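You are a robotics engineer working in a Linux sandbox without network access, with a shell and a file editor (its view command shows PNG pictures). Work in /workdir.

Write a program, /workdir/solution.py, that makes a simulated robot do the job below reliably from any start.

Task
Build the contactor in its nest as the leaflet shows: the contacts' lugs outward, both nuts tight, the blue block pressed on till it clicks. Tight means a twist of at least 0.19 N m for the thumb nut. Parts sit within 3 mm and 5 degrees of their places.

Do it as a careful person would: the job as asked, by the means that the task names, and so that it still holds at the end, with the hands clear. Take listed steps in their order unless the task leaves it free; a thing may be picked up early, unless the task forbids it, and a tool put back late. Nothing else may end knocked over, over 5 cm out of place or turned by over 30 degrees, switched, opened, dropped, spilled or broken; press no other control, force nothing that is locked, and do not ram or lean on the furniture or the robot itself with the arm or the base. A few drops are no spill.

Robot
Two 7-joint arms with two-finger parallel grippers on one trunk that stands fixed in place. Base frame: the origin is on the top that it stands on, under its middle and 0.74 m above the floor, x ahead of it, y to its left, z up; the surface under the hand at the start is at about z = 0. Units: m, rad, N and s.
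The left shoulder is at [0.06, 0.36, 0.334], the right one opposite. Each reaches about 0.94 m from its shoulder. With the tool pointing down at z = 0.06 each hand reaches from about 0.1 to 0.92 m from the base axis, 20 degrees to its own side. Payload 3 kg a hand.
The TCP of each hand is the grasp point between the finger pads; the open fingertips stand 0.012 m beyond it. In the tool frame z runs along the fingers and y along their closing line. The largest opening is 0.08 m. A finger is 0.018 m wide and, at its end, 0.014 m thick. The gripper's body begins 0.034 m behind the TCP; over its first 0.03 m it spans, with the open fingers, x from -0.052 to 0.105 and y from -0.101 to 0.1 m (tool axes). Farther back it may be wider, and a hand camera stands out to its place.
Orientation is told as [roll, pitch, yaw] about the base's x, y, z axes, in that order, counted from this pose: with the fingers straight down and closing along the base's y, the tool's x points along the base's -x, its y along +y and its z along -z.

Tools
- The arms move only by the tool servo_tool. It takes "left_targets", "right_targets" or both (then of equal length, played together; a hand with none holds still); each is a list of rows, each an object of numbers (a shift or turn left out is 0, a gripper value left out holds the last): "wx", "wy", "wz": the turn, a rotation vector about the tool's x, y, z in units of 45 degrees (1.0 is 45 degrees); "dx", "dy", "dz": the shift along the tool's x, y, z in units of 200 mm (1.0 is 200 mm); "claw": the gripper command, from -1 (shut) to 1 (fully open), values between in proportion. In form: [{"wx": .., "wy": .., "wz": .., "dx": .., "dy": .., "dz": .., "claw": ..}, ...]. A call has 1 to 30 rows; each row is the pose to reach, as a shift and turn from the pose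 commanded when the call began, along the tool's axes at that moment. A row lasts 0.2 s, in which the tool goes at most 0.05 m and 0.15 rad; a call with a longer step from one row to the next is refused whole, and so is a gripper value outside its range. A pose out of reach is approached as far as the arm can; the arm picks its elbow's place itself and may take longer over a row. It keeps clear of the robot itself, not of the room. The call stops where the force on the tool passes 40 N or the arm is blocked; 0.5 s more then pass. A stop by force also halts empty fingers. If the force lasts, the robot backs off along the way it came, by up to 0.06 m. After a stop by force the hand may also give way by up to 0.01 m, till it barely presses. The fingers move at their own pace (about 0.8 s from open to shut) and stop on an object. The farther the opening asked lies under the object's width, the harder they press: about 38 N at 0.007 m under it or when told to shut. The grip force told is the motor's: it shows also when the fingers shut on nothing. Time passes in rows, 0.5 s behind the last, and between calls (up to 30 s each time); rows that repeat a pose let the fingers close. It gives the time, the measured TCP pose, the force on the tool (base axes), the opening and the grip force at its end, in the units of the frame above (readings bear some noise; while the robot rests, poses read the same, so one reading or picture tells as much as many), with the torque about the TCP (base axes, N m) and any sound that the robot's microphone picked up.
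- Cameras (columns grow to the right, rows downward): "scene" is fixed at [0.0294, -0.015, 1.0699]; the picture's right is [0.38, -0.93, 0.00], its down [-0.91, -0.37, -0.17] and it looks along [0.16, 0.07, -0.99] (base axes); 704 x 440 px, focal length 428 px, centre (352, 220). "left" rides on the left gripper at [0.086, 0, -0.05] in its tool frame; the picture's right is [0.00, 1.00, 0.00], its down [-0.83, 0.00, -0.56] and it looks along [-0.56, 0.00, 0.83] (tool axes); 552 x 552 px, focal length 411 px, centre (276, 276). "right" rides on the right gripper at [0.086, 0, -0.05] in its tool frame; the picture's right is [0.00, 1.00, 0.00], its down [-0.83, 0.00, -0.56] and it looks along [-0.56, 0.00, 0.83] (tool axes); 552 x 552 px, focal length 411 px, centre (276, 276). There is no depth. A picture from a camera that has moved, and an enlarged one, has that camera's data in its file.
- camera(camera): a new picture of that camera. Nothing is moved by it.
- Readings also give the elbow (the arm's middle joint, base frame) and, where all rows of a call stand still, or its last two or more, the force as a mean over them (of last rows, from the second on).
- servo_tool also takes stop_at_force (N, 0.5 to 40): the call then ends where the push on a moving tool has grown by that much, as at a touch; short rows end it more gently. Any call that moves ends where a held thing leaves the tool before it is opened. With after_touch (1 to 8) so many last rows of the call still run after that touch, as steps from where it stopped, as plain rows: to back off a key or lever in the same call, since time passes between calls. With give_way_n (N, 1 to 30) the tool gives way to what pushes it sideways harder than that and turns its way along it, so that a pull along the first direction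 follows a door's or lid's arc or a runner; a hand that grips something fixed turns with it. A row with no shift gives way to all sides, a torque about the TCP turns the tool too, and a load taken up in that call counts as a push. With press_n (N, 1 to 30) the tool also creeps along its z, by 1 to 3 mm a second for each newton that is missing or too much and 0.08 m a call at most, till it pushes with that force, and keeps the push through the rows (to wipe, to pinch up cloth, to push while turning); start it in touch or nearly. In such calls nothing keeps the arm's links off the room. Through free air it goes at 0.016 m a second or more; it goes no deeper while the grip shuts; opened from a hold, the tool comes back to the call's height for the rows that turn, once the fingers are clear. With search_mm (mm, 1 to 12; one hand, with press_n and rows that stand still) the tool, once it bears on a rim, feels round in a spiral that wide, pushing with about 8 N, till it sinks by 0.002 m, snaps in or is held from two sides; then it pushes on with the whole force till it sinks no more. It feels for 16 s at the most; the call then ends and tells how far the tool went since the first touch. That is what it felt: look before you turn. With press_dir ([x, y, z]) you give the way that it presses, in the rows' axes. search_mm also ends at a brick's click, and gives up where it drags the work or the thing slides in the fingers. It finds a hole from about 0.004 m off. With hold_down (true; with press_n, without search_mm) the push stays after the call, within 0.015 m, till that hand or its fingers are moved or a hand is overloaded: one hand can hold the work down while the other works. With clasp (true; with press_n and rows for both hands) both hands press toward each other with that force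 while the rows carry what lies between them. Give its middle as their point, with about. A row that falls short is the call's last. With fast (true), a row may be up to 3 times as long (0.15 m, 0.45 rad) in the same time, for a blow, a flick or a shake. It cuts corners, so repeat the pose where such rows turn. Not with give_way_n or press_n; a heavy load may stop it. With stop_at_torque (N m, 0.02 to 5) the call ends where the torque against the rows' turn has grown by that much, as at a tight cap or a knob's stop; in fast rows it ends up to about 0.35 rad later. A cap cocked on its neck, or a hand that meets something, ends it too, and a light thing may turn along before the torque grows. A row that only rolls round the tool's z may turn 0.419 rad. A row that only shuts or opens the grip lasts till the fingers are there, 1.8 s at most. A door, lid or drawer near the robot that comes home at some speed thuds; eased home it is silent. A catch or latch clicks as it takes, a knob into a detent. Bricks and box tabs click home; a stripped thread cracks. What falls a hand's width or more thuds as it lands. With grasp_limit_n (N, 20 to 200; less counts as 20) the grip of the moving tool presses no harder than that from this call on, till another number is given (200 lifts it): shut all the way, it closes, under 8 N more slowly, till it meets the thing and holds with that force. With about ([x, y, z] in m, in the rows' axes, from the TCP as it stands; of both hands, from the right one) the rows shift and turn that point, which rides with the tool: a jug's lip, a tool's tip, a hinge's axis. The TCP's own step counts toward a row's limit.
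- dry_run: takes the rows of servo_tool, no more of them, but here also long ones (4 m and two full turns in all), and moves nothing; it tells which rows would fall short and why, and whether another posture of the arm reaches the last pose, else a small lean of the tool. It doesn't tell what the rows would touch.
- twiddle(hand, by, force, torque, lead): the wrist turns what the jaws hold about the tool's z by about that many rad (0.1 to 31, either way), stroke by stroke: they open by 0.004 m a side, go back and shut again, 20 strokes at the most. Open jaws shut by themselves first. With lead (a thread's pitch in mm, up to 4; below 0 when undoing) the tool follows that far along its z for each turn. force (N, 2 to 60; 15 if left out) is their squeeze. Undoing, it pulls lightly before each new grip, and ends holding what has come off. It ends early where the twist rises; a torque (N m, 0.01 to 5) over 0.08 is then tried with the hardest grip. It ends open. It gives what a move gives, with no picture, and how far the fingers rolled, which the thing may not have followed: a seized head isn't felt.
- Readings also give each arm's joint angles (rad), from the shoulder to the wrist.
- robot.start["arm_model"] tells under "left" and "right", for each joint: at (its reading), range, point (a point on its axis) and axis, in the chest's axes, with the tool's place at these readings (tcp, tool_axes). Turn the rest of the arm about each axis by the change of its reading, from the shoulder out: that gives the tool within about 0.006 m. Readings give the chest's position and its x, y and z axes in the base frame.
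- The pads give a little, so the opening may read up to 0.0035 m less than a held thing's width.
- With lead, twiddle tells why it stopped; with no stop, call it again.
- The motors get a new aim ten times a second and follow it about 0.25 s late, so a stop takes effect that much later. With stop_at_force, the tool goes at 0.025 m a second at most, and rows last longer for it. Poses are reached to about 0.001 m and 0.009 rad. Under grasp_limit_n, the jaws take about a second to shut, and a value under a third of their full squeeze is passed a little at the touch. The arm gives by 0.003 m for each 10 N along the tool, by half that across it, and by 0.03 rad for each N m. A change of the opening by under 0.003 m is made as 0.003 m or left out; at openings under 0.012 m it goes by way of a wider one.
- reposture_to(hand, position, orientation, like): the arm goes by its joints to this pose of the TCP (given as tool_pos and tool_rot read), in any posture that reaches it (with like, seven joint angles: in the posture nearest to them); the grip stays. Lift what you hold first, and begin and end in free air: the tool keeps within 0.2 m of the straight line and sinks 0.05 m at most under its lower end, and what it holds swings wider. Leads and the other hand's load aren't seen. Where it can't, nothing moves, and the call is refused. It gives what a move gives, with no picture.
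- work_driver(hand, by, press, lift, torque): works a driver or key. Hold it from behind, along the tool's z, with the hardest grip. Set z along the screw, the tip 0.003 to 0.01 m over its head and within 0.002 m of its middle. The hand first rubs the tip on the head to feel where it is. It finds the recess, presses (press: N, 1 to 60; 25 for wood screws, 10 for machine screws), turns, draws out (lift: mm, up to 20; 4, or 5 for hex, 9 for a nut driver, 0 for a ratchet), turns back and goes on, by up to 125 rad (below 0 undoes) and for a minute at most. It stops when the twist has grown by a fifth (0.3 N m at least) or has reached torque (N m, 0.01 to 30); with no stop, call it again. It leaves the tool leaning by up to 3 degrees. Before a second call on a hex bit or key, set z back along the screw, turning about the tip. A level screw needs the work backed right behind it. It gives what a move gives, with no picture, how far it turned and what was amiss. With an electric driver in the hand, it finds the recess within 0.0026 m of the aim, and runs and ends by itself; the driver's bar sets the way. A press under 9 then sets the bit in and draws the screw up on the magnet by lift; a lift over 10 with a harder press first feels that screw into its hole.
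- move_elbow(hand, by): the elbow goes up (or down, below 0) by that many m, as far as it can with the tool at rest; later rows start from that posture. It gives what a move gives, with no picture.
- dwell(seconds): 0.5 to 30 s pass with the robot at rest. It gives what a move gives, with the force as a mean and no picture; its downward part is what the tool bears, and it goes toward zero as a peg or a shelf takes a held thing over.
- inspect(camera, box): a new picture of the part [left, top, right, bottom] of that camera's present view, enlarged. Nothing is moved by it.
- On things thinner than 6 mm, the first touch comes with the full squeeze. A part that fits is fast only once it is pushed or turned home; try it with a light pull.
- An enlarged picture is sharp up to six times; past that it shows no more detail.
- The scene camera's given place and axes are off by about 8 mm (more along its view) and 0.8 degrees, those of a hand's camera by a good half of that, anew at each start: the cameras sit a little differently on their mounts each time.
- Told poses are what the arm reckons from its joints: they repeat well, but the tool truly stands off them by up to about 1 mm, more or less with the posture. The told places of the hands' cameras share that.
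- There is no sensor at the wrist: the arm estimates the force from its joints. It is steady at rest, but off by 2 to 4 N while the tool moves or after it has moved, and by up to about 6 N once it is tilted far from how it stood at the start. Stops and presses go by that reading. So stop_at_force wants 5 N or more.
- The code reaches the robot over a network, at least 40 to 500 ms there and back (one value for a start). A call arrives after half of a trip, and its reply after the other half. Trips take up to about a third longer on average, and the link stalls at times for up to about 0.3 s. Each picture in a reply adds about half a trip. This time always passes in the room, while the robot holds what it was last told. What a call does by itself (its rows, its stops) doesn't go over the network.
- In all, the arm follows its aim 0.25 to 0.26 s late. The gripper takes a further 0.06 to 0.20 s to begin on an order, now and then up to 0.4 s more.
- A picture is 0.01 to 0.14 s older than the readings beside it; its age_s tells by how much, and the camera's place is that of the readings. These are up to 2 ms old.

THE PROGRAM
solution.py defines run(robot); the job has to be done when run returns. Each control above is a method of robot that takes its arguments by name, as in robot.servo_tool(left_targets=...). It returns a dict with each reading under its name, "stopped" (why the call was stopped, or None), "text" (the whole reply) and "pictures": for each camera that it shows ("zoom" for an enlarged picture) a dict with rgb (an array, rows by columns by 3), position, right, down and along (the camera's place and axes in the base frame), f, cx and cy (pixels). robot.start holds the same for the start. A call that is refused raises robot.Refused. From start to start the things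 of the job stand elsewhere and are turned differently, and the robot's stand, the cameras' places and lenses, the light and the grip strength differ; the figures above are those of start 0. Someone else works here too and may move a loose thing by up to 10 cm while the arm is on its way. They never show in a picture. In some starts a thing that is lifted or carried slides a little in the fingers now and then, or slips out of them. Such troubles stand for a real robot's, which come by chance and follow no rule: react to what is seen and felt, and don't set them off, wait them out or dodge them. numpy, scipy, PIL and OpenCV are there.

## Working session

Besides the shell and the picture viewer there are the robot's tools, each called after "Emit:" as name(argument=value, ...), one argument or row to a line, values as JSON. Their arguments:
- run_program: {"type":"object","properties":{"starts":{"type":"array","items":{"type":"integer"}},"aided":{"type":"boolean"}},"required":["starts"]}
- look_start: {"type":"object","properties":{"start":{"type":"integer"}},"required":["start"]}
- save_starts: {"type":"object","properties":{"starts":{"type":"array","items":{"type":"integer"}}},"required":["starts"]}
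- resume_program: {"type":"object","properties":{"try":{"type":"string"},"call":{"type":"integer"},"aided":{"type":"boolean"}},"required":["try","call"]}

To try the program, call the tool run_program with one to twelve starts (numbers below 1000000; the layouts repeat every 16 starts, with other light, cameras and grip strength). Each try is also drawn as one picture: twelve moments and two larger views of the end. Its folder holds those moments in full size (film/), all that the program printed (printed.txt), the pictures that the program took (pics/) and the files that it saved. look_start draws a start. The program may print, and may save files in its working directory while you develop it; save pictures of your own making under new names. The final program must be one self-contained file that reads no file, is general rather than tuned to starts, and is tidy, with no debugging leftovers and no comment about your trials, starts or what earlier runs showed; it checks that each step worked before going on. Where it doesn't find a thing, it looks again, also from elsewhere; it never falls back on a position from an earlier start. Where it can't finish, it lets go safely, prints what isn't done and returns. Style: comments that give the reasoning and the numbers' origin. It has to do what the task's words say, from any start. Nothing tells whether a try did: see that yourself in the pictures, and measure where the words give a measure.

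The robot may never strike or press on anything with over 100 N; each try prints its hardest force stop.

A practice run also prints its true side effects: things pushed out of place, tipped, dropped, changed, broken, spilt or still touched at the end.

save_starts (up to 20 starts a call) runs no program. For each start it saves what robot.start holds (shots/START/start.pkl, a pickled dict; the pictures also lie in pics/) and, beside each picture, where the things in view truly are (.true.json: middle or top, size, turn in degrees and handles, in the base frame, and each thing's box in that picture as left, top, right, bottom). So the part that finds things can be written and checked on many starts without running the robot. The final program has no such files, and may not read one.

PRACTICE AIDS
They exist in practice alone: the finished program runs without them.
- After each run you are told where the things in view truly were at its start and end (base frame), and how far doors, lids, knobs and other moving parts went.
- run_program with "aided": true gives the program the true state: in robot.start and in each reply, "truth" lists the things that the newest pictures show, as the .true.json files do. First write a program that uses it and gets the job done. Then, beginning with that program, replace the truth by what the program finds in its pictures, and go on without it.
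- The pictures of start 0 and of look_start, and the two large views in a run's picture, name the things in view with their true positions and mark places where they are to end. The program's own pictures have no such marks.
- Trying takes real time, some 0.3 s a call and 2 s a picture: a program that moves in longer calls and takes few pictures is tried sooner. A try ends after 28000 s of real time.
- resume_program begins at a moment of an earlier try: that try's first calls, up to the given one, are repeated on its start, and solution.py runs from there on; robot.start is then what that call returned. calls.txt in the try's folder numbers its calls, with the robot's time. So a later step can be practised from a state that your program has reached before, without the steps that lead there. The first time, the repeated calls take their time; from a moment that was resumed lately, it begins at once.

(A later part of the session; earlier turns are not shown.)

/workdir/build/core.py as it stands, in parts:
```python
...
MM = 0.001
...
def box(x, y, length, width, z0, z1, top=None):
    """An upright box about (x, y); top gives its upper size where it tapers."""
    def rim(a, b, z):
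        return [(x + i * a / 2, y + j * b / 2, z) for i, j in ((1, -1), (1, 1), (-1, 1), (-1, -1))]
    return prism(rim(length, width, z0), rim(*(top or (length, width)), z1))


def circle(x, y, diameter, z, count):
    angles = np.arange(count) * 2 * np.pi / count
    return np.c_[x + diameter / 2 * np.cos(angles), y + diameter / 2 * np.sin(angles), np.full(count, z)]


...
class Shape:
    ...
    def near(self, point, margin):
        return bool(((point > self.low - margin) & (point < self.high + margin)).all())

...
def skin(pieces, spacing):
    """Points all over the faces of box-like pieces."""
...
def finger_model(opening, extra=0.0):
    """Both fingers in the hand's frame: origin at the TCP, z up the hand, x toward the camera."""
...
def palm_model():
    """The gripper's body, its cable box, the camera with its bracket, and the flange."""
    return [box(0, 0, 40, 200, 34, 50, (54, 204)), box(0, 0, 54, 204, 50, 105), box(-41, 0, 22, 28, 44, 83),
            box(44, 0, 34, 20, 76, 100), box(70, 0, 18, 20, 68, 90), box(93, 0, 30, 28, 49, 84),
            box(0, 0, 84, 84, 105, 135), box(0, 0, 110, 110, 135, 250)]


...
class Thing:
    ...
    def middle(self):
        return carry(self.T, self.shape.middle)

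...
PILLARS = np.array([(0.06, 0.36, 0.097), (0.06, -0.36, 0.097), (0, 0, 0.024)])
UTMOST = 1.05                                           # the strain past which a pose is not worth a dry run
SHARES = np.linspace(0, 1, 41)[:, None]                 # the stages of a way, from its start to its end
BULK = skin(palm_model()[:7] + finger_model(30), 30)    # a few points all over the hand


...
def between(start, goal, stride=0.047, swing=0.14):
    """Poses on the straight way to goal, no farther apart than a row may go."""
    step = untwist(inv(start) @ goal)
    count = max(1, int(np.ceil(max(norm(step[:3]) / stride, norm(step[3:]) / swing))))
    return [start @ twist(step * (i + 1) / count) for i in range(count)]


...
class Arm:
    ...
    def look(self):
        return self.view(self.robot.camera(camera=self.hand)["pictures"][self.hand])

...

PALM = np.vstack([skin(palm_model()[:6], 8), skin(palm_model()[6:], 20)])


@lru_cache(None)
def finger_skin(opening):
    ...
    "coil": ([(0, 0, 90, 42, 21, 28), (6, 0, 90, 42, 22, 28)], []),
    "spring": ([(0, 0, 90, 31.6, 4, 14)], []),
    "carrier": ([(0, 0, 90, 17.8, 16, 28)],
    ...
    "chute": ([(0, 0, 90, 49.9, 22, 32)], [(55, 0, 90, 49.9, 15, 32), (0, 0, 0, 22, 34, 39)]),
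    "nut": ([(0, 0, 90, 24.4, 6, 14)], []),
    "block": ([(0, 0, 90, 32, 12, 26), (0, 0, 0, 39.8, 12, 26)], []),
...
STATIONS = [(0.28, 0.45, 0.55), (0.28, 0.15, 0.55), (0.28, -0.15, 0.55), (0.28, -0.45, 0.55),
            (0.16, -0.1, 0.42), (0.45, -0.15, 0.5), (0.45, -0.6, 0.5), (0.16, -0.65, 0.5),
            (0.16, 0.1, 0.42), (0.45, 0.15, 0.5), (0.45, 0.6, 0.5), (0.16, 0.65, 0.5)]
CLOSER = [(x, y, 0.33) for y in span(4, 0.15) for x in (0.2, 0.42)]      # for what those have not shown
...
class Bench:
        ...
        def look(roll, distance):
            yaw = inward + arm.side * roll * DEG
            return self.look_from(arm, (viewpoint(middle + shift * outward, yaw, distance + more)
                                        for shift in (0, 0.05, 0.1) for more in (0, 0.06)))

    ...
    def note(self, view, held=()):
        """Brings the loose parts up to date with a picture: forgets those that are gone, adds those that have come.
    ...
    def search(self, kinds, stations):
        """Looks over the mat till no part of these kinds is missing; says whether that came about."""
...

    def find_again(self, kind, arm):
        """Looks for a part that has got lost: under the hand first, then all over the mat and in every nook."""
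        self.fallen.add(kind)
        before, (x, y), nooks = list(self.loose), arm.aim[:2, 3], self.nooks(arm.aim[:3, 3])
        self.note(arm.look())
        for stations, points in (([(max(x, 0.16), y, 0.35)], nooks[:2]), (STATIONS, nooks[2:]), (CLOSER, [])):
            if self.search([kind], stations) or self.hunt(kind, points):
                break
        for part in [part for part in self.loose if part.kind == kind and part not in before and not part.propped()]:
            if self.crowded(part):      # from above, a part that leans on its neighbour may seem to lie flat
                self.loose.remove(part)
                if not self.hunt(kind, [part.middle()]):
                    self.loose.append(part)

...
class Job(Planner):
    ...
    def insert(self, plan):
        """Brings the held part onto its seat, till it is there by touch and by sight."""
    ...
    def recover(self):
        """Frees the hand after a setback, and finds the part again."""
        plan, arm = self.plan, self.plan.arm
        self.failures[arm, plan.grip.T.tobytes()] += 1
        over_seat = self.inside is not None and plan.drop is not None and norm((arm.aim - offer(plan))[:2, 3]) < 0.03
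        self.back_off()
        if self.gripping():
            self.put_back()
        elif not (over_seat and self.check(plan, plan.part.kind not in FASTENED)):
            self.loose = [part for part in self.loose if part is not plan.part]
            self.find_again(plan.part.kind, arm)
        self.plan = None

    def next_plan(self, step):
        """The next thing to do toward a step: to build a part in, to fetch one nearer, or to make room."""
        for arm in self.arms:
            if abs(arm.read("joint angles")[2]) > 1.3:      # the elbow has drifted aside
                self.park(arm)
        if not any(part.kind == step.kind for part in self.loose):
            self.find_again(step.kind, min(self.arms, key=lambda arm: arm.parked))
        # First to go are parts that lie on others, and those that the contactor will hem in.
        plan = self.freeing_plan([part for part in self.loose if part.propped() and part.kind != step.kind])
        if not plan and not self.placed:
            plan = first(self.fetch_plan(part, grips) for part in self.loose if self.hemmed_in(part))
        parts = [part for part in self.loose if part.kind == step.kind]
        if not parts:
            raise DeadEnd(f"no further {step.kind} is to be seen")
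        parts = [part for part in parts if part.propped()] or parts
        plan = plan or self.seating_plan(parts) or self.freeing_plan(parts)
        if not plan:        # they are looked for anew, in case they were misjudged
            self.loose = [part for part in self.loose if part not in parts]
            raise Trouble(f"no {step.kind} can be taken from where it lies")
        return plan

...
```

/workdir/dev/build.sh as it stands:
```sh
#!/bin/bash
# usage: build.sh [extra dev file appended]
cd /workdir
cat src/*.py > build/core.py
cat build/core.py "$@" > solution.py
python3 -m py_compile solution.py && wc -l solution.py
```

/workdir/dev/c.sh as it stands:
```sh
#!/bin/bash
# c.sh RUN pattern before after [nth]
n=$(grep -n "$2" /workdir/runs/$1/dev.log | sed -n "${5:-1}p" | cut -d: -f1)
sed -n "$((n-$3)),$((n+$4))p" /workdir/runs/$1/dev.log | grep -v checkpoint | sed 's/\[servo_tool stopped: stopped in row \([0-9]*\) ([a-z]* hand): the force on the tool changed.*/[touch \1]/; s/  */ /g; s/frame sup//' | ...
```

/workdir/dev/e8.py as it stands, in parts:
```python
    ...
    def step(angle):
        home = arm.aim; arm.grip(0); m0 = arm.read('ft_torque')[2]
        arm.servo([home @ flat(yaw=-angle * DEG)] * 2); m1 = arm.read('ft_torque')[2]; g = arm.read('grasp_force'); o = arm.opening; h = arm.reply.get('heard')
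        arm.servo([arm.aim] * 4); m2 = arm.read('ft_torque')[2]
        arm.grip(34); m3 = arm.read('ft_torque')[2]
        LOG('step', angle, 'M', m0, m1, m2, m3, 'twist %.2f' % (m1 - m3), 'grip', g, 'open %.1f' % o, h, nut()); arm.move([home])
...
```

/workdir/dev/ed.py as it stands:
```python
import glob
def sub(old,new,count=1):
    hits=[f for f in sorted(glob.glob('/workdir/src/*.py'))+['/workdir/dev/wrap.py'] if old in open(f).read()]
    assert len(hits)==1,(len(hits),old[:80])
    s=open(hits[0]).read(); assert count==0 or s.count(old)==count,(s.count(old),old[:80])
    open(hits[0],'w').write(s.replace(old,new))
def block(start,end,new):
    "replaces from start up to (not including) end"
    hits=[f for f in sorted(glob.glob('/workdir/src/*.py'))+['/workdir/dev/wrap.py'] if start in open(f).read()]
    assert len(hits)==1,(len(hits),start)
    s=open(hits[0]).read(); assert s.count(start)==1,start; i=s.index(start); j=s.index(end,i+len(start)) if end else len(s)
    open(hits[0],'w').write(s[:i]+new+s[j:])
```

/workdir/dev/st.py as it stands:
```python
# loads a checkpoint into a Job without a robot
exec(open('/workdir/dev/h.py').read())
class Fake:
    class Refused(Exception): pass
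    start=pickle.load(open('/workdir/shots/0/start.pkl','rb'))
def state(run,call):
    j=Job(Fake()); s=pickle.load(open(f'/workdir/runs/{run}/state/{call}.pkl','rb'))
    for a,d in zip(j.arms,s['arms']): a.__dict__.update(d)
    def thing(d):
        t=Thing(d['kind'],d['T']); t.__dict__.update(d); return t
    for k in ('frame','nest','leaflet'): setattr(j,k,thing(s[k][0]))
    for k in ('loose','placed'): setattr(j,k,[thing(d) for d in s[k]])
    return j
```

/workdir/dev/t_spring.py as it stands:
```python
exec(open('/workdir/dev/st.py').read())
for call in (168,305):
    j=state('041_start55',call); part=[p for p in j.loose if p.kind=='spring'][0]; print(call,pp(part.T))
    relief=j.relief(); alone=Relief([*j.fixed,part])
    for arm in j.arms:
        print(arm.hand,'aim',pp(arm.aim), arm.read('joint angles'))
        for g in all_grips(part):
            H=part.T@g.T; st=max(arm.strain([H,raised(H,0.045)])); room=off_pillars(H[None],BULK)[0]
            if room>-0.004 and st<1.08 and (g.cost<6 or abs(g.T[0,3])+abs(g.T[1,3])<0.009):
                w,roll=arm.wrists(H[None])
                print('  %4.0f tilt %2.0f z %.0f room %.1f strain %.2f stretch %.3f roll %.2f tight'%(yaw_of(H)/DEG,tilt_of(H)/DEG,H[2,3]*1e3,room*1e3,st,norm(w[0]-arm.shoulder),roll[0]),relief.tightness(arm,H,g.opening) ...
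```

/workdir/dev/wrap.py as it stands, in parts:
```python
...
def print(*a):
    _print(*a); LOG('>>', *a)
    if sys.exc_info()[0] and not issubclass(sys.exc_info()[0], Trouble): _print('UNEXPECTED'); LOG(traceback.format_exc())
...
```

View /workdir/runs/041_start55/film.png

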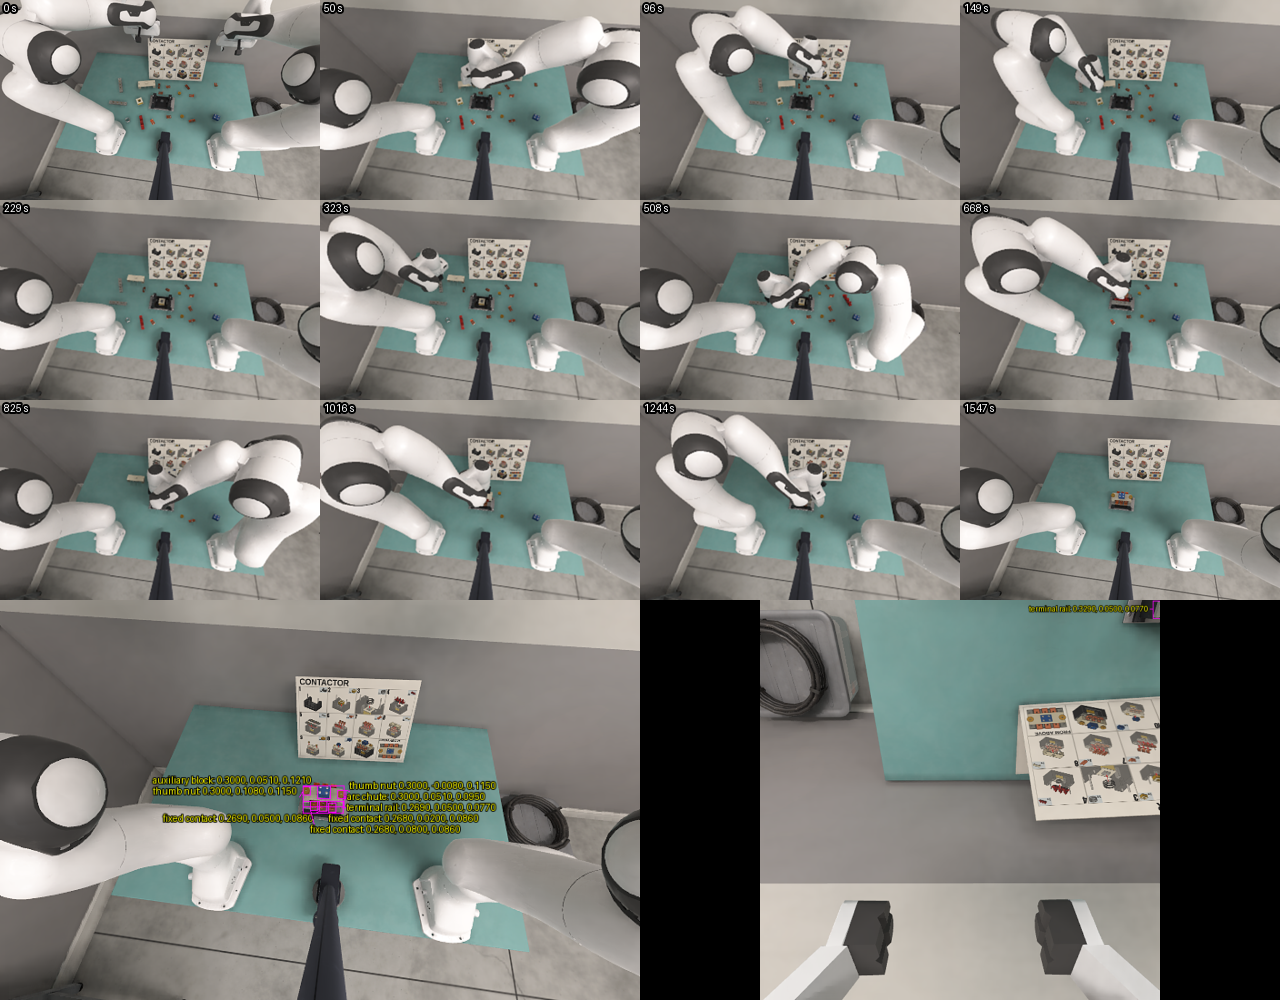

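```bash
cd /workdir && python3 - <<'E'
import sys; sys.path.insert(0,'/workdir/dev')
from ed import *
sub('''    """The gripper's body, its cable box, the camera with its bracket, and the flange."""''','''    """The gripper's body, its cable box, and the camera with its bracket."""''')
sub('''box(93, 0, 30, 28, 49, 84),
            box(0, 0, 84, 84, 105, 135), box(0, 0, 110, 110, 135, 250)]
''','''box(93, 0, 30, 28, 49, 84)]


def flange_points(diameter, z0, z1, spacing):
    """Points round the arm's last links, over the gripper."""
    count = int(np.pi * diameter / spacing)
    return np.vstack([circle(0, 0, diameter, z, count) for z in np.arange(z0, z1 + 1, spacing)]) * MM
''')
sub('''BULK = skin(palm_model()[:7] + finger_model(30), 30)    # a few points all over the hand
''','''# Points all over the hand: a few to keep off the pillars, and many (without the fingers) to keep off the things.
BULK = np.vstack([skin(palm_model() + finger_model(30), 30), flange_points(84, 105, 135, 15)])
PALM = np.vstack([skin(palm_model(), 8), flange_points(84, 105, 125, 10), flange_points(110, 135, 250, 10)])
''')
sub('''PALM = np.vstack([skin(palm_model()[:6], 8), skin(palm_model()[6:], 20)])


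''','')
sub('''UTMOST = 1.05                                           # the strain past which a pose is not worth a dry run
SHARES = np.linspace(0, 1, 41)[:, None]                 # the stages of a way, from its start to its end
''','''UTMOST = 1.05                               # the strain past which a pose is not worth a dry run
SHARES = np.linspace(0, 1, 41)[:, None]     # the stages of a way, from its start to its end
''')
sub('''    "spring": ([(0, 0, 90, 31.6, 4, 14)], []),''','''    # Round parts are tried every 20 degrees; for a tight spot, also in between.
    "spring": ([(0, 0, 90, 31.6, 4, 14)], [(0, 0, 100, 31.6, 4, 14)]),''')
sub('''    "nut": ([(0, 0, 90, 24.4, 6, 14)], []),''','''    "nut": ([(0, 0, 90, 24.4, 6, 14)], [(0, 0, 100, 24.4, 6, 14)]),''')
block('''    def find_again(self, kind, arm):''','''            if self.search([kind], stations) or''','''    def find_again(self, kind, near):
        """Looks for a part that has got lost: where it was last, then all over the mat and in every nook."""
        self.fallen.add(kind)
        before, nooks, overhead = list(self.loose), self.nooks(near), (max(near[0], 0.16), near[1], 0.35)
        for arm in self.arms:
            if not arm.parked:
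                self.note(arm.look())
        for stations, points in (([overhead], nooks[:2]), (STATIONS, nooks[2:]), (CLOSER, [])):
''')
sub('self.find_again(plan.part.kind, arm)','self.find_again(plan.part.kind, arm.aim[:3, 3])')
sub('self.find_again(step.kind, min(self.arms, key=lambda arm: arm.parked))','self.find_again(step.kind, self.frame.middle())')
sub('''            self.loose = [part for part in self.loose if part not in parts]
            raise Trouble''','''            self.loose = [part for part in self.loose if part not in parts]
            self.find_again(step.kind, parts[0].middle())
            raise Trouble''')
E
dev/build.sh; sed -i 's/if room>-0.004 and st<1.08 and .*:/if room>0 and st<1.05 and g.cost<6:/' dev/t_spring.py; python3 dev/t_spring.py; python3 - <<'E'
import glob,re
for r in sorted(glob.glob('/workdir/runs/03[48]_*')+glob.glob('/workdir/runs/041_*'),key=lambda r:int(r.split('start')[1])%16):
    n=0
    for l in open(r+'/dev.log'):
        if '[dry]' in l: n+=1
        if 'checkpoint' in l: n=0
        if 'PICK' in l:
            m=re.search(r'tilt (\d+) ->',l)
            if n>=3 or 'w 0.0' in l or m and int(m[1])>=40: print(int(r.split('start')[1])%16,r[14:],n,l.strip()[:125])
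            n=0
E
```

```text
2411 solution.py
168 (145.0,273.3,-0.0) yaw 0.0 tilt 0.0
left aim (400.1,380.4,680.4) yaw 180.0 tilt 0.1 [-0.031, -0.452, -0.017, 1.599, -0.007, 1.993, -0.051]
   100 tilt 55 z 21 room 2.8 strain 0.99 stretch 0.263 roll 0.57 tight None 2 cost 2.8
   120 tilt 55 z 21 room 6.7 strain 0.97 stretch 0.273 roll 0.69 tight None 2 cost 2.8
   140 tilt 55 z 21 room 8.7 strain 0.96 stretch 0.275 roll 0.82 tight None None cost 2.8
   160 tilt 55 z 21 room 4.8 strain 0.98 stretch 0.269 roll 0.95 tight None 2 cost 2.8
   110 tilt 55 z 21 room 5.0 strain 0.98 stretch 0.269 roll 0.63 tight None 2 cost 3.4
   130 tilt 55 z 21 room 8.9 strain 0.96 stretch 0.275 roll 0.76 tight None None cost 3.4
   150 tilt 55 z 21 room 6.4 strain 0.97 stretch 0.273 roll 0.88 tight None 2 cost 3.4
   170 tilt 55 z 21 room 2.3 strain 0.99 stretch 0.262 roll 1.00 tight None 2 cost 3.4
right aim (300.1,44.1,108.8) yaw -90.1 tilt 0.2 [0.483, 0.232, 0.515, 2.492, -0.237, 0.463, -0.368]
   -40 tilt 27 z 19 room 1.2 strain 0.99 stretch 0.526 roll -0.50 tight 2 0 cost 1.4
   120 tilt 55 z 21 room 6.7 strain 0.97 stretch 0.487 roll 2.43 tight None None cost 2.8
   140 tilt 55 z 21 room 8.7 strain 0.96 stretch 0.518 roll 2.24 tight None None cost 2.8
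   160 tilt 55 z 21 room 4.8 strain 0.98 stretch 0.567 roll 2.07 tight None None cost 2.8
   -50 tilt 27 z 19 room 1.5 strain 0.99 stretch 0.515 roll -0.32 tight 1 0 cost 2.0
   110 tilt 55 z 21 room 5.0 strain 0.98 stretch 0.481 roll 2.57 tight None None cost 3.4
   130 tilt 55 z 21 room 8.9 strain 0.96 stretch 0.500 roll 2.33 tight None None cost 3.4
   150 tilt 55 z 21 room 6.4 strain 0.97 stretch 0.541 roll 2.15 tight None None cost 3.4
   170 tilt 55 z 21 room 2.3 strain 0.99 stretch 0.596 roll 1.99 tight None None cost 3.4
305 (143.4,273.3,0.0) yaw -0.0 tilt 0.0
left aim (400.1,380.3,679.7) yaw -179.9 tilt 0.2 [-0.035, -0.45, -0.014, 1.599, -0.01, 1.995, -0.049]
   100 tilt 55 z 21 room 1.9 strain 0.99 stretch 0.263 roll 0.58 tight 2 2 cost 2.8
   120 tilt 55 z 21 room 5.6 strain 0.97 stretch 0.272 roll 0.70 tight 2 2 cost 2.8
   140 tilt 55 z 21 room 7.4 strain 0.96 stretch 0.274 roll 0.82 tight None None cost 2.8
   160 tilt 55 z 21 room 3.6 strain 0.98 stretch 0.267 roll 0.95 tight 2 2 cost 2.8
   110 tilt 55 z 21 room 3.9 strain 0.98 stretch 0.269 roll 0.64 tight 2 2 cost 3.4
   130 tilt 55 z 21 room 7.9 strain 0.96 stretch 0.274 roll 0.76 tight None None cost 3.4
   150 tilt 55 z 21 room 5.2 strain 0.97 stretch 0.272 roll 0.89 tight 2 2 cost 3.4
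   170 tilt 55 z 21 room 0.9 strain 1.00 stretch 0.261 roll 1.01 tight 2 2 cost 3.4
right aim (360.1,-277.5,68.0) yaw -60.1 tilt 0.3 [-0.304, 0.051, 0.518, 2.979, -0.159, 0.122, -1.719]
   120 tilt 55 z 21 room 5.6 strain 0.97 stretch 0.487 roll 2.44 tight None None cost 2.8
   140 tilt 55 z 21 room 7.4 strain 0.96 stretch 0.518 roll 2.24 tight None None cost 2.8
   160 tilt 55 z 21 room 3.6 strain 0.98 stretch 0.567 roll 2.07 tight None None cost 2.8
   -50 tilt 27 z 19 room 0.5 strain 1.00 stretch 0.515 roll -0.32 tight 0 0 cost 2.0
   110 tilt 55 z 21 room 3.9 strain 0.98 stretch 0.481 roll 2.57 tight None None cost 3.4
   130 tilt 55 z 21 room 7.9 strain 0.96 stretch 0.499 roll 2.33 tight None None cost 3.4
   150 tilt 55 z 21 room 5.2 strain 0.97 stretch 0.540 roll 2.16 tight None None cost 3.4
   170 tilt 55 z 21 room 0.9 strain 1.00 stretch 0.595 roll 1.99 tight None None cost 3.4
0 038_start48 30 669 PICK nut right (96,-79,0) 0d w 24.4 hand (98,-78,20) -160d tilt 15 -> MAT (160,-40,0) 0d drop None rest 0 0
0 041_start32 0 220 PICK carrier left (239,442,0) 132d w 73.8 hand (243,446,31) -138d tilt 40 -> MAT (340,300,0) 120d drop None rest 0 0
0 041_start32 30 699 PICK nut right (96,-78,0) 0d w 24.4 hand (98,-77,20) -160d tilt 15 -> MAT (140,-40,0) 0d drop None rest 0 0
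1 034_start33 2 400 PICK contact right (209,-405,0) -109d w 20.8 hand (202,-403,17) 161d tilt 48 -> MAT (340,-300,0) -30d drop None rest 0 0
1 041_start49 0 377 PICK contact right (208,-405,0) -109d w 20.8 hand (201,-402,17) 161d tilt 48 -> MAT (320,-320,0) -120d drop None rest 0 0
2 041_start66 1 183 PICK carrier left (384,306,10) 88d tilt 90 w 39.90000000101418 hand (404,333,20) -92d tilt 48 -> MAT (300,300,10) 90d til
3 034_start35 0 504 PICK bridge right (216,-409,0) 102d w 15.8 hand (221,-408,20) -168d tilt 40 -> MAT (300,-300,0) 90d drop None rest 0 0
3 041_start51 0 497 PICK bridge right (215,-409,0) 101d w 15.8 hand (220,-408,20) -169d tilt 40 -> MAT (300,-300,0) 90d drop None rest 0 0
4 034_start36 1 362 PICK contact left (474,-57,0) 44d w 2.9 hand (482,-73,27) 44d tilt 40 -> MAT (460,-120,0) 30d drop None rest 0 0
4 034_start36 0 446 PICK contact left (189,-313,0) -128d w 2.9 hand (180,-298,26) -128d tilt 55 -> MAT (280,-120,0) 180d drop None rest 0 0
4 034_start36 33 662 PICK nut left (87,-198,-0) 0d w 24.4 hand (88,-196,20) 80d tilt 15 -> MAT (180,-80,0) 0d drop None rest 0 0
4 041_start52 0 199 PICK rail left (219,425,0) 149d w 65 hand (222,430,30) -121d tilt 48 -> MAT (480,-300,0) -120d drop None rest 0 0
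4 041_start52 30 642 PICK nut left (87,-196,-0) -0d w 24.4 hand (88,-194,20) 60d tilt 15 -> MAT (160,-60,0) 0d drop None rest 0 0
5 034_start53 0 195 PICK spring right (108,-235,-0) 0d w 31.6 hand (106,-228,21) -80d tilt 55 -> MAT (280,0,0) 30d drop None rest 0 0
5 034_start53 0 727 PICK bridge right (230,-351,-0) 30d w 15.8 hand (239,-368,20) 120d tilt 48 -> MAT (180,0,0) 90d drop None rest 0 0
5 034_start53 0 988 PICK block right (33,-532,-0) 128d w 32 hand (37,-536,27) 128d tilt 48 -> MAT (160,0,0) -150d drop None rest 0 0
5 041_start69 0 106 PICK bridge right (226,-350,0) 30d w 15.8 hand (236,-367,20) 120d tilt 48 -> MAT (340,-300,0) 0d drop None rest 0 0
5 041_start69 0 867 PICK block right (32,-532,-0) 128d w 32 hand (36,-537,27) 128d tilt 48 -> MAT (220,-20,0) -120d drop None rest 0 0
6 038_start38 2 82 PICK contact left (205,4,0) 58d w 20.8 hand (212,-1,17) -32d tilt 40 -> MAT (280,200,0) 150d drop None rest 0 0
6 038_start38 40 128 PICK coil left (26,216,-0) -3d w 0.0 hand (27,210,25) 107d tilt 48 -> MAT (240,220,0) 90d drop None rest 0 0
6 038_start38 0 416 PICK contact left (204,4,0) 57d w 20.8 hand (211,-1,17) -33d tilt 48 -> MAT (120,160,0) -120d drop None rest 0 0
7 034_start39 1 215 PICK spring left (144,272,-0) -0d w 31.6 hand (147,267,21) 120d tilt 55 -> MAT (320,280,0) 90d drop None rest 0 0
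7 034_start39 3 725 PICK block left (231,-336,-0) 68d w 39.8 hand (233,-337,26) -22d tilt 15 -> MAT (280,-300,0) 60d drop None rest 0 0
7 041_start55 0 353 PICK spring left (145,272,0) 0d w 31.6 hand (150,268,21) 140d tilt 55 -> MAT (280,240,0) 30d drop None rest 0 0
8 034_start40 0 165 PICK carrier left (181,351,0) 121d w 17.8 hand (200,319,30) 121d tilt 55 -> MAT (140,140,0) 90d drop None rest 0 0
8 034_start40 4 497 PICK bridge left (144,-235,0) 26d w 45.8 hand (146,-234,19) 26d tilt 15 -> MAT (200,-180,0) 30d drop None rest 0 0
8 041_start56 2 195 PICK carrier left (183,351,0) 121d w 5 hand (204,329,46) -149d tilt 48 -> MAT (260,300,0) 120d drop None rest 0 0
8 041_start56 8 504 PICK bridge left (145,-236,0) 26d w 45.8 hand (147,-235,19) 26d tilt 15 -> MAT (200,-180,0) 30d drop None rest 0 0
9 038_start41 0 366 PICK contact right (188,-441,-0) 164d w 2.9 hand (199,-427,27) 164d tilt 48 -> MAT (320,-300,0) 150d drop None rest 0 0
11 038_start43 0 235 PICK rail left (75,227,0) 6d w 65 hand (75,221,30) 96d tilt 55 -> MAT (300,300,0) 30d drop None rest 0 0
12 038_start60 3 522 PICK bridge right (8,-87,0) 167d w 0.0 hand (7,-93,17) -83d -> MAT (200,-100,0) -120d drop None rest 0 0
12 038_start60 28 761 PICK nut left (195,-279,-0) -0d w 24.4 hand (195,-279,18) 60d -> (-58,0,108) -80d drop 0.0 rest 0 0
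12 038_start76 2 521 PICK bridge right (8,-87,0) 167d w 0.0 hand (7,-93,17) -83d -> MAT (200,-80,0) 150d drop None rest 0 0
12 038_start76 28 661 PICK nut left (195,-278,-0) 0d w 24.4 hand (195,-278,18) 60d -> (-58,0,108) -100d drop 0.0 rest 0 0
12 034_start44 5 523 PICK bridge left (10,-88,0) 167d w 45.8 hand (15,-89,20) 167d tilt 40 -> MAT (140,-100,0) 180d drop None rest 0 0
12 034_start44 109 649 PICK bridge left (12,-87,0) 167d w 0.0 hand (18,-90,17) -33d tilt 27 -> MAT (140,-100,0) 180d drop None rest 0 0
13 038_start45 0 360 PICK contact right (235,-435,0) 19d w 2.9 hand (245,-448,27) -161d tilt 40 -> MAT (340,-300,0) 30d drop None rest 0 0
14 041_start62 8 99 PICK bridge right (198,211,0) 30d w 15.8 hand (204,201,19) -60d tilt 15 -> MAT (160,80,0) 30d drop None rest 0 0
```

```bash
cd /workdir && for r in runs/0*_start{6,22,38}; do [ -f $r/dev.log ] && echo $r && grep "PICK coil\|no coil" $r/dev.log | cut -c1-170 | head -3; done;  W=150 dev/c.sh 038_start38 "PICK coil" 50 12 | cut -c1-140 | awk '{k=$0; sub(/^ *[0-9]+ /,"",k); c[k]++; if(c[k]==1) print}'
```

```text
runs/020_start6
  86 PICK coil right (28,214,-0) -3d w 42 hand (28,212,35) -93d tilt 15 -> MAT (240,240,0) 30d drop 0
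 105 PICK coil right (239,240,0) 30d w 42 hand (242,235,34) -60d -> (0,0,12) -90d drop 0.0
 150 PICK coil right (260,201,0) 0d w 42 hand (266,201,34) 0d -> (0,0,12) 180d drop 0.0
runs/024_start6
  93 PICK coil right (27,213,-0) -3d w 42 hand (27,211,35) -93d tilt 15 -> MAT (240,240,0) 30d drop None rest 0 0
 112 PICK coil right (239,241,0) 31d w 42 hand (243,236,34) -59d -> (-0,0,12) -90d drop 0.0 rest 0 0
runs/027_start6
  94 PICK coil right (28,213,-0) -3d w 42 hand (28,211,35) -93d tilt 15 -> MAT (240,240,0) 30d drop None rest 0 0
 115 PICK coil right (240,241,0) 30d w 42 hand (243,236,34) -60d -> (0,0,12) -90d drop 0.0 rest 0 0
runs/033_start6
  88 PICK coil right (28,214,-0) -3d w 42 hand (28,211,35) -93d tilt 15 -> MAT (240,240,0) 30d drop None rest 0 0
 110 PICK coil right (239,241,0) 30d w 42 hand (242,236,34) -60d -> (0,0,12) -90d drop 0.0 rest 0 0
 136 PICK coil left (378,-177,0) 73d w 42 hand (380,-172,34) 73d -> (0,0,12) -0d drop 0.0 rest 0 0
runs/032_start22
  89 PICK coil right (28,213,-0) -3d w 42 hand (27,211,35) -93d tilt 15 -> MAT (240,240,0) 30d drop None rest 0 0
 108 PICK coil right (240,241,-0) 30d w 42 hand (243,236,34) -60d -> (0,0,12) -90d drop 0.0 rest 0 0
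runs/038_start38
 128 PICK coil left (26,216,-0) -3d w 0.0 hand (27,210,25) 107d tilt 48 -> MAT (240,220,0) 90d drop None rest 0 0
 150 PICK coil right (233,216,-0) 21d w 42 hand (235,210,34) -69d -> (-0,-0,12) -90d drop 0.0 rest 0 0
 59 stock leaflet (600,-43,0) 91d missing {} 18 [('contact', '(304,-343,0) 4d'), ('block', '(304,-166,-0) 143d'), ('contact', '(352,-269,0) 
 61 PICK contact left (212,-142,-0) -133d w 2.9 hand (199,-132,26) 47d tilt 15 -> MAT (200,-140,0) -90d drop None rest 0 0
 68 took 0.5 0.3 -0.6 -0.1 -0.3 0.2 z 0.3 sup 0.85 open 2.2 pic 28
 72 held 0.4 0.4 -0.5 -0.1 -0.3 0.3 sup 0.84 open 2.2 pic 29
 80 [dry] row 13, 14, 15, 16 (row 13: the arm would meet the other arm; short by 0.043 m and 0.105 rad; a
 81 [dry] row 14, 15, 16, 17 (row 14: the arm would meet the other arm; short by 0.05 m and 0.227 rad; no
 82 PICK contact left (205,4,0) 58d w 20.8 hand (212,-1,17) -32d tilt 40 -> MAT (280,200,0) 150d drop None rest 0 0
 87 [dry] row 4, 5, 6, 7, 8, 9 (row 4: the arm would meet the robot's body; short by 0.038 m and 0.314 ra
 88 [dry] row 8, 9 (row 8: the arm would meet the robot's body; short by 0.052 m and 0.0 rad; no clear po
 89 [dry] row 3, 4, 5, 6, 7, 8, 9 (row 3: the arm would meet the robot's body; short by 0.02 m and 0.14 r
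 90 [dry] row 8, 9 (row 8: the arm would meet the robot's body; short by 0.027 m and 0.0 rad; no clear po
 96 [dry] row 8, 9 (row 8: the arm would meet the robot's body; short by 0.049 m and 0.0 rad; no clear po
 98 [dry] row 8, 9 (row 8: the arm would meet the robot's body; short by 0.031 m and 0.0 rad; no clear po
 99 [dry] row 8, 9 (row 8: the arm would meet the robot's body; short by 0.059 m and 0.0 rad; no clear po
 102 [dry] row 9 (row 9: the arm would meet the robot's body; short by 0.034 m and 0.0 rad; no clear postu
 106 [dry] row 8, 9 (row 8: the arm would meet the robot's body; short by 0.067 m and 0.0 rad; no clear po
 108 [dry] row 9 (row 9: the arm would meet the robot's body; short by 0.028 m and 0.0 rad; no clear postu
 113 [dry] row 5, 6, 7, 8, 9 (row 5: the arm would meet the robot's body; short by 0.049 m and 0.314 rad; 
 114 [dry] row 9 (row 9: the arm would meet the robot's body; short by 0.023 m and 0.0 rad; no clear postu
 119 [dry] row 9 (row 9: the arm would meet the robot's body; short by 0.018 m and 0.0 rad; no clear postu
 120 [dry] row 3, 4, 5, 6, 7, 8, 9 (row 3: the arm would meet the robot's body; short by 0.018 m and 0.122
 124 [dry] row 4, 5, 6, 7, 8, 9 (row 4: the arm would meet the robot's body; short by 0.049 m and 0.401 ra
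 126 [dry] row 4, 5, 6, 7, 8 (row 4: the arm would meet the robot's body; short by 0.063 m and 0.367 rad; 
 128 PICK coil left (26,216,-0) -3d w 0.0 hand (27,210,25) 107d tilt 48 -> MAT (240,220,0) 90d drop None rest 0 0
 140 held -0.0 0.0 0.0 -0.0 -0.0 0.0 sup 0.08 open 41.8 pic 33
 142 [touch 5]
 146 gone coil (240,220,0) 90d pic 34
 146 new coil (233,216,-0) 21d rest 0 pic 34
 150 PICK coil right (233,216,-0) 21d w 42 hand (235,210,34) -69d -> (-0,-0,12) -90d drop 0.0 rest 0 0
 159 took -0.6 -0.3 -0.5 -0.2 0.2 -0.1 z 0.0 sup 0.80 open 41.8 pic 36
 164 held -0.5 -0.3 -0.4 -0.2 0.1 -0.0 sup 0.86 open 41.8 pic 37
 164 off -0.9 -0.7 48.6 -0.1 0.3 0.2  0.73 F [0.2, -0.6, -1.7]
 166 held -0.4 -0.3 -0.3 -0.2 0.1 -0.1 sup 0.80 open 41.8 pic 38
 166 off 0.7 0.5 40.9 0.0 -0.2 0.2  0.75 F [-0.3, 0.9, -1.8]
 168 held -0.3 -0.3 -0.3 -0.2 0.2 -0.1 sup 0.81 open 41.8 pic 39
```

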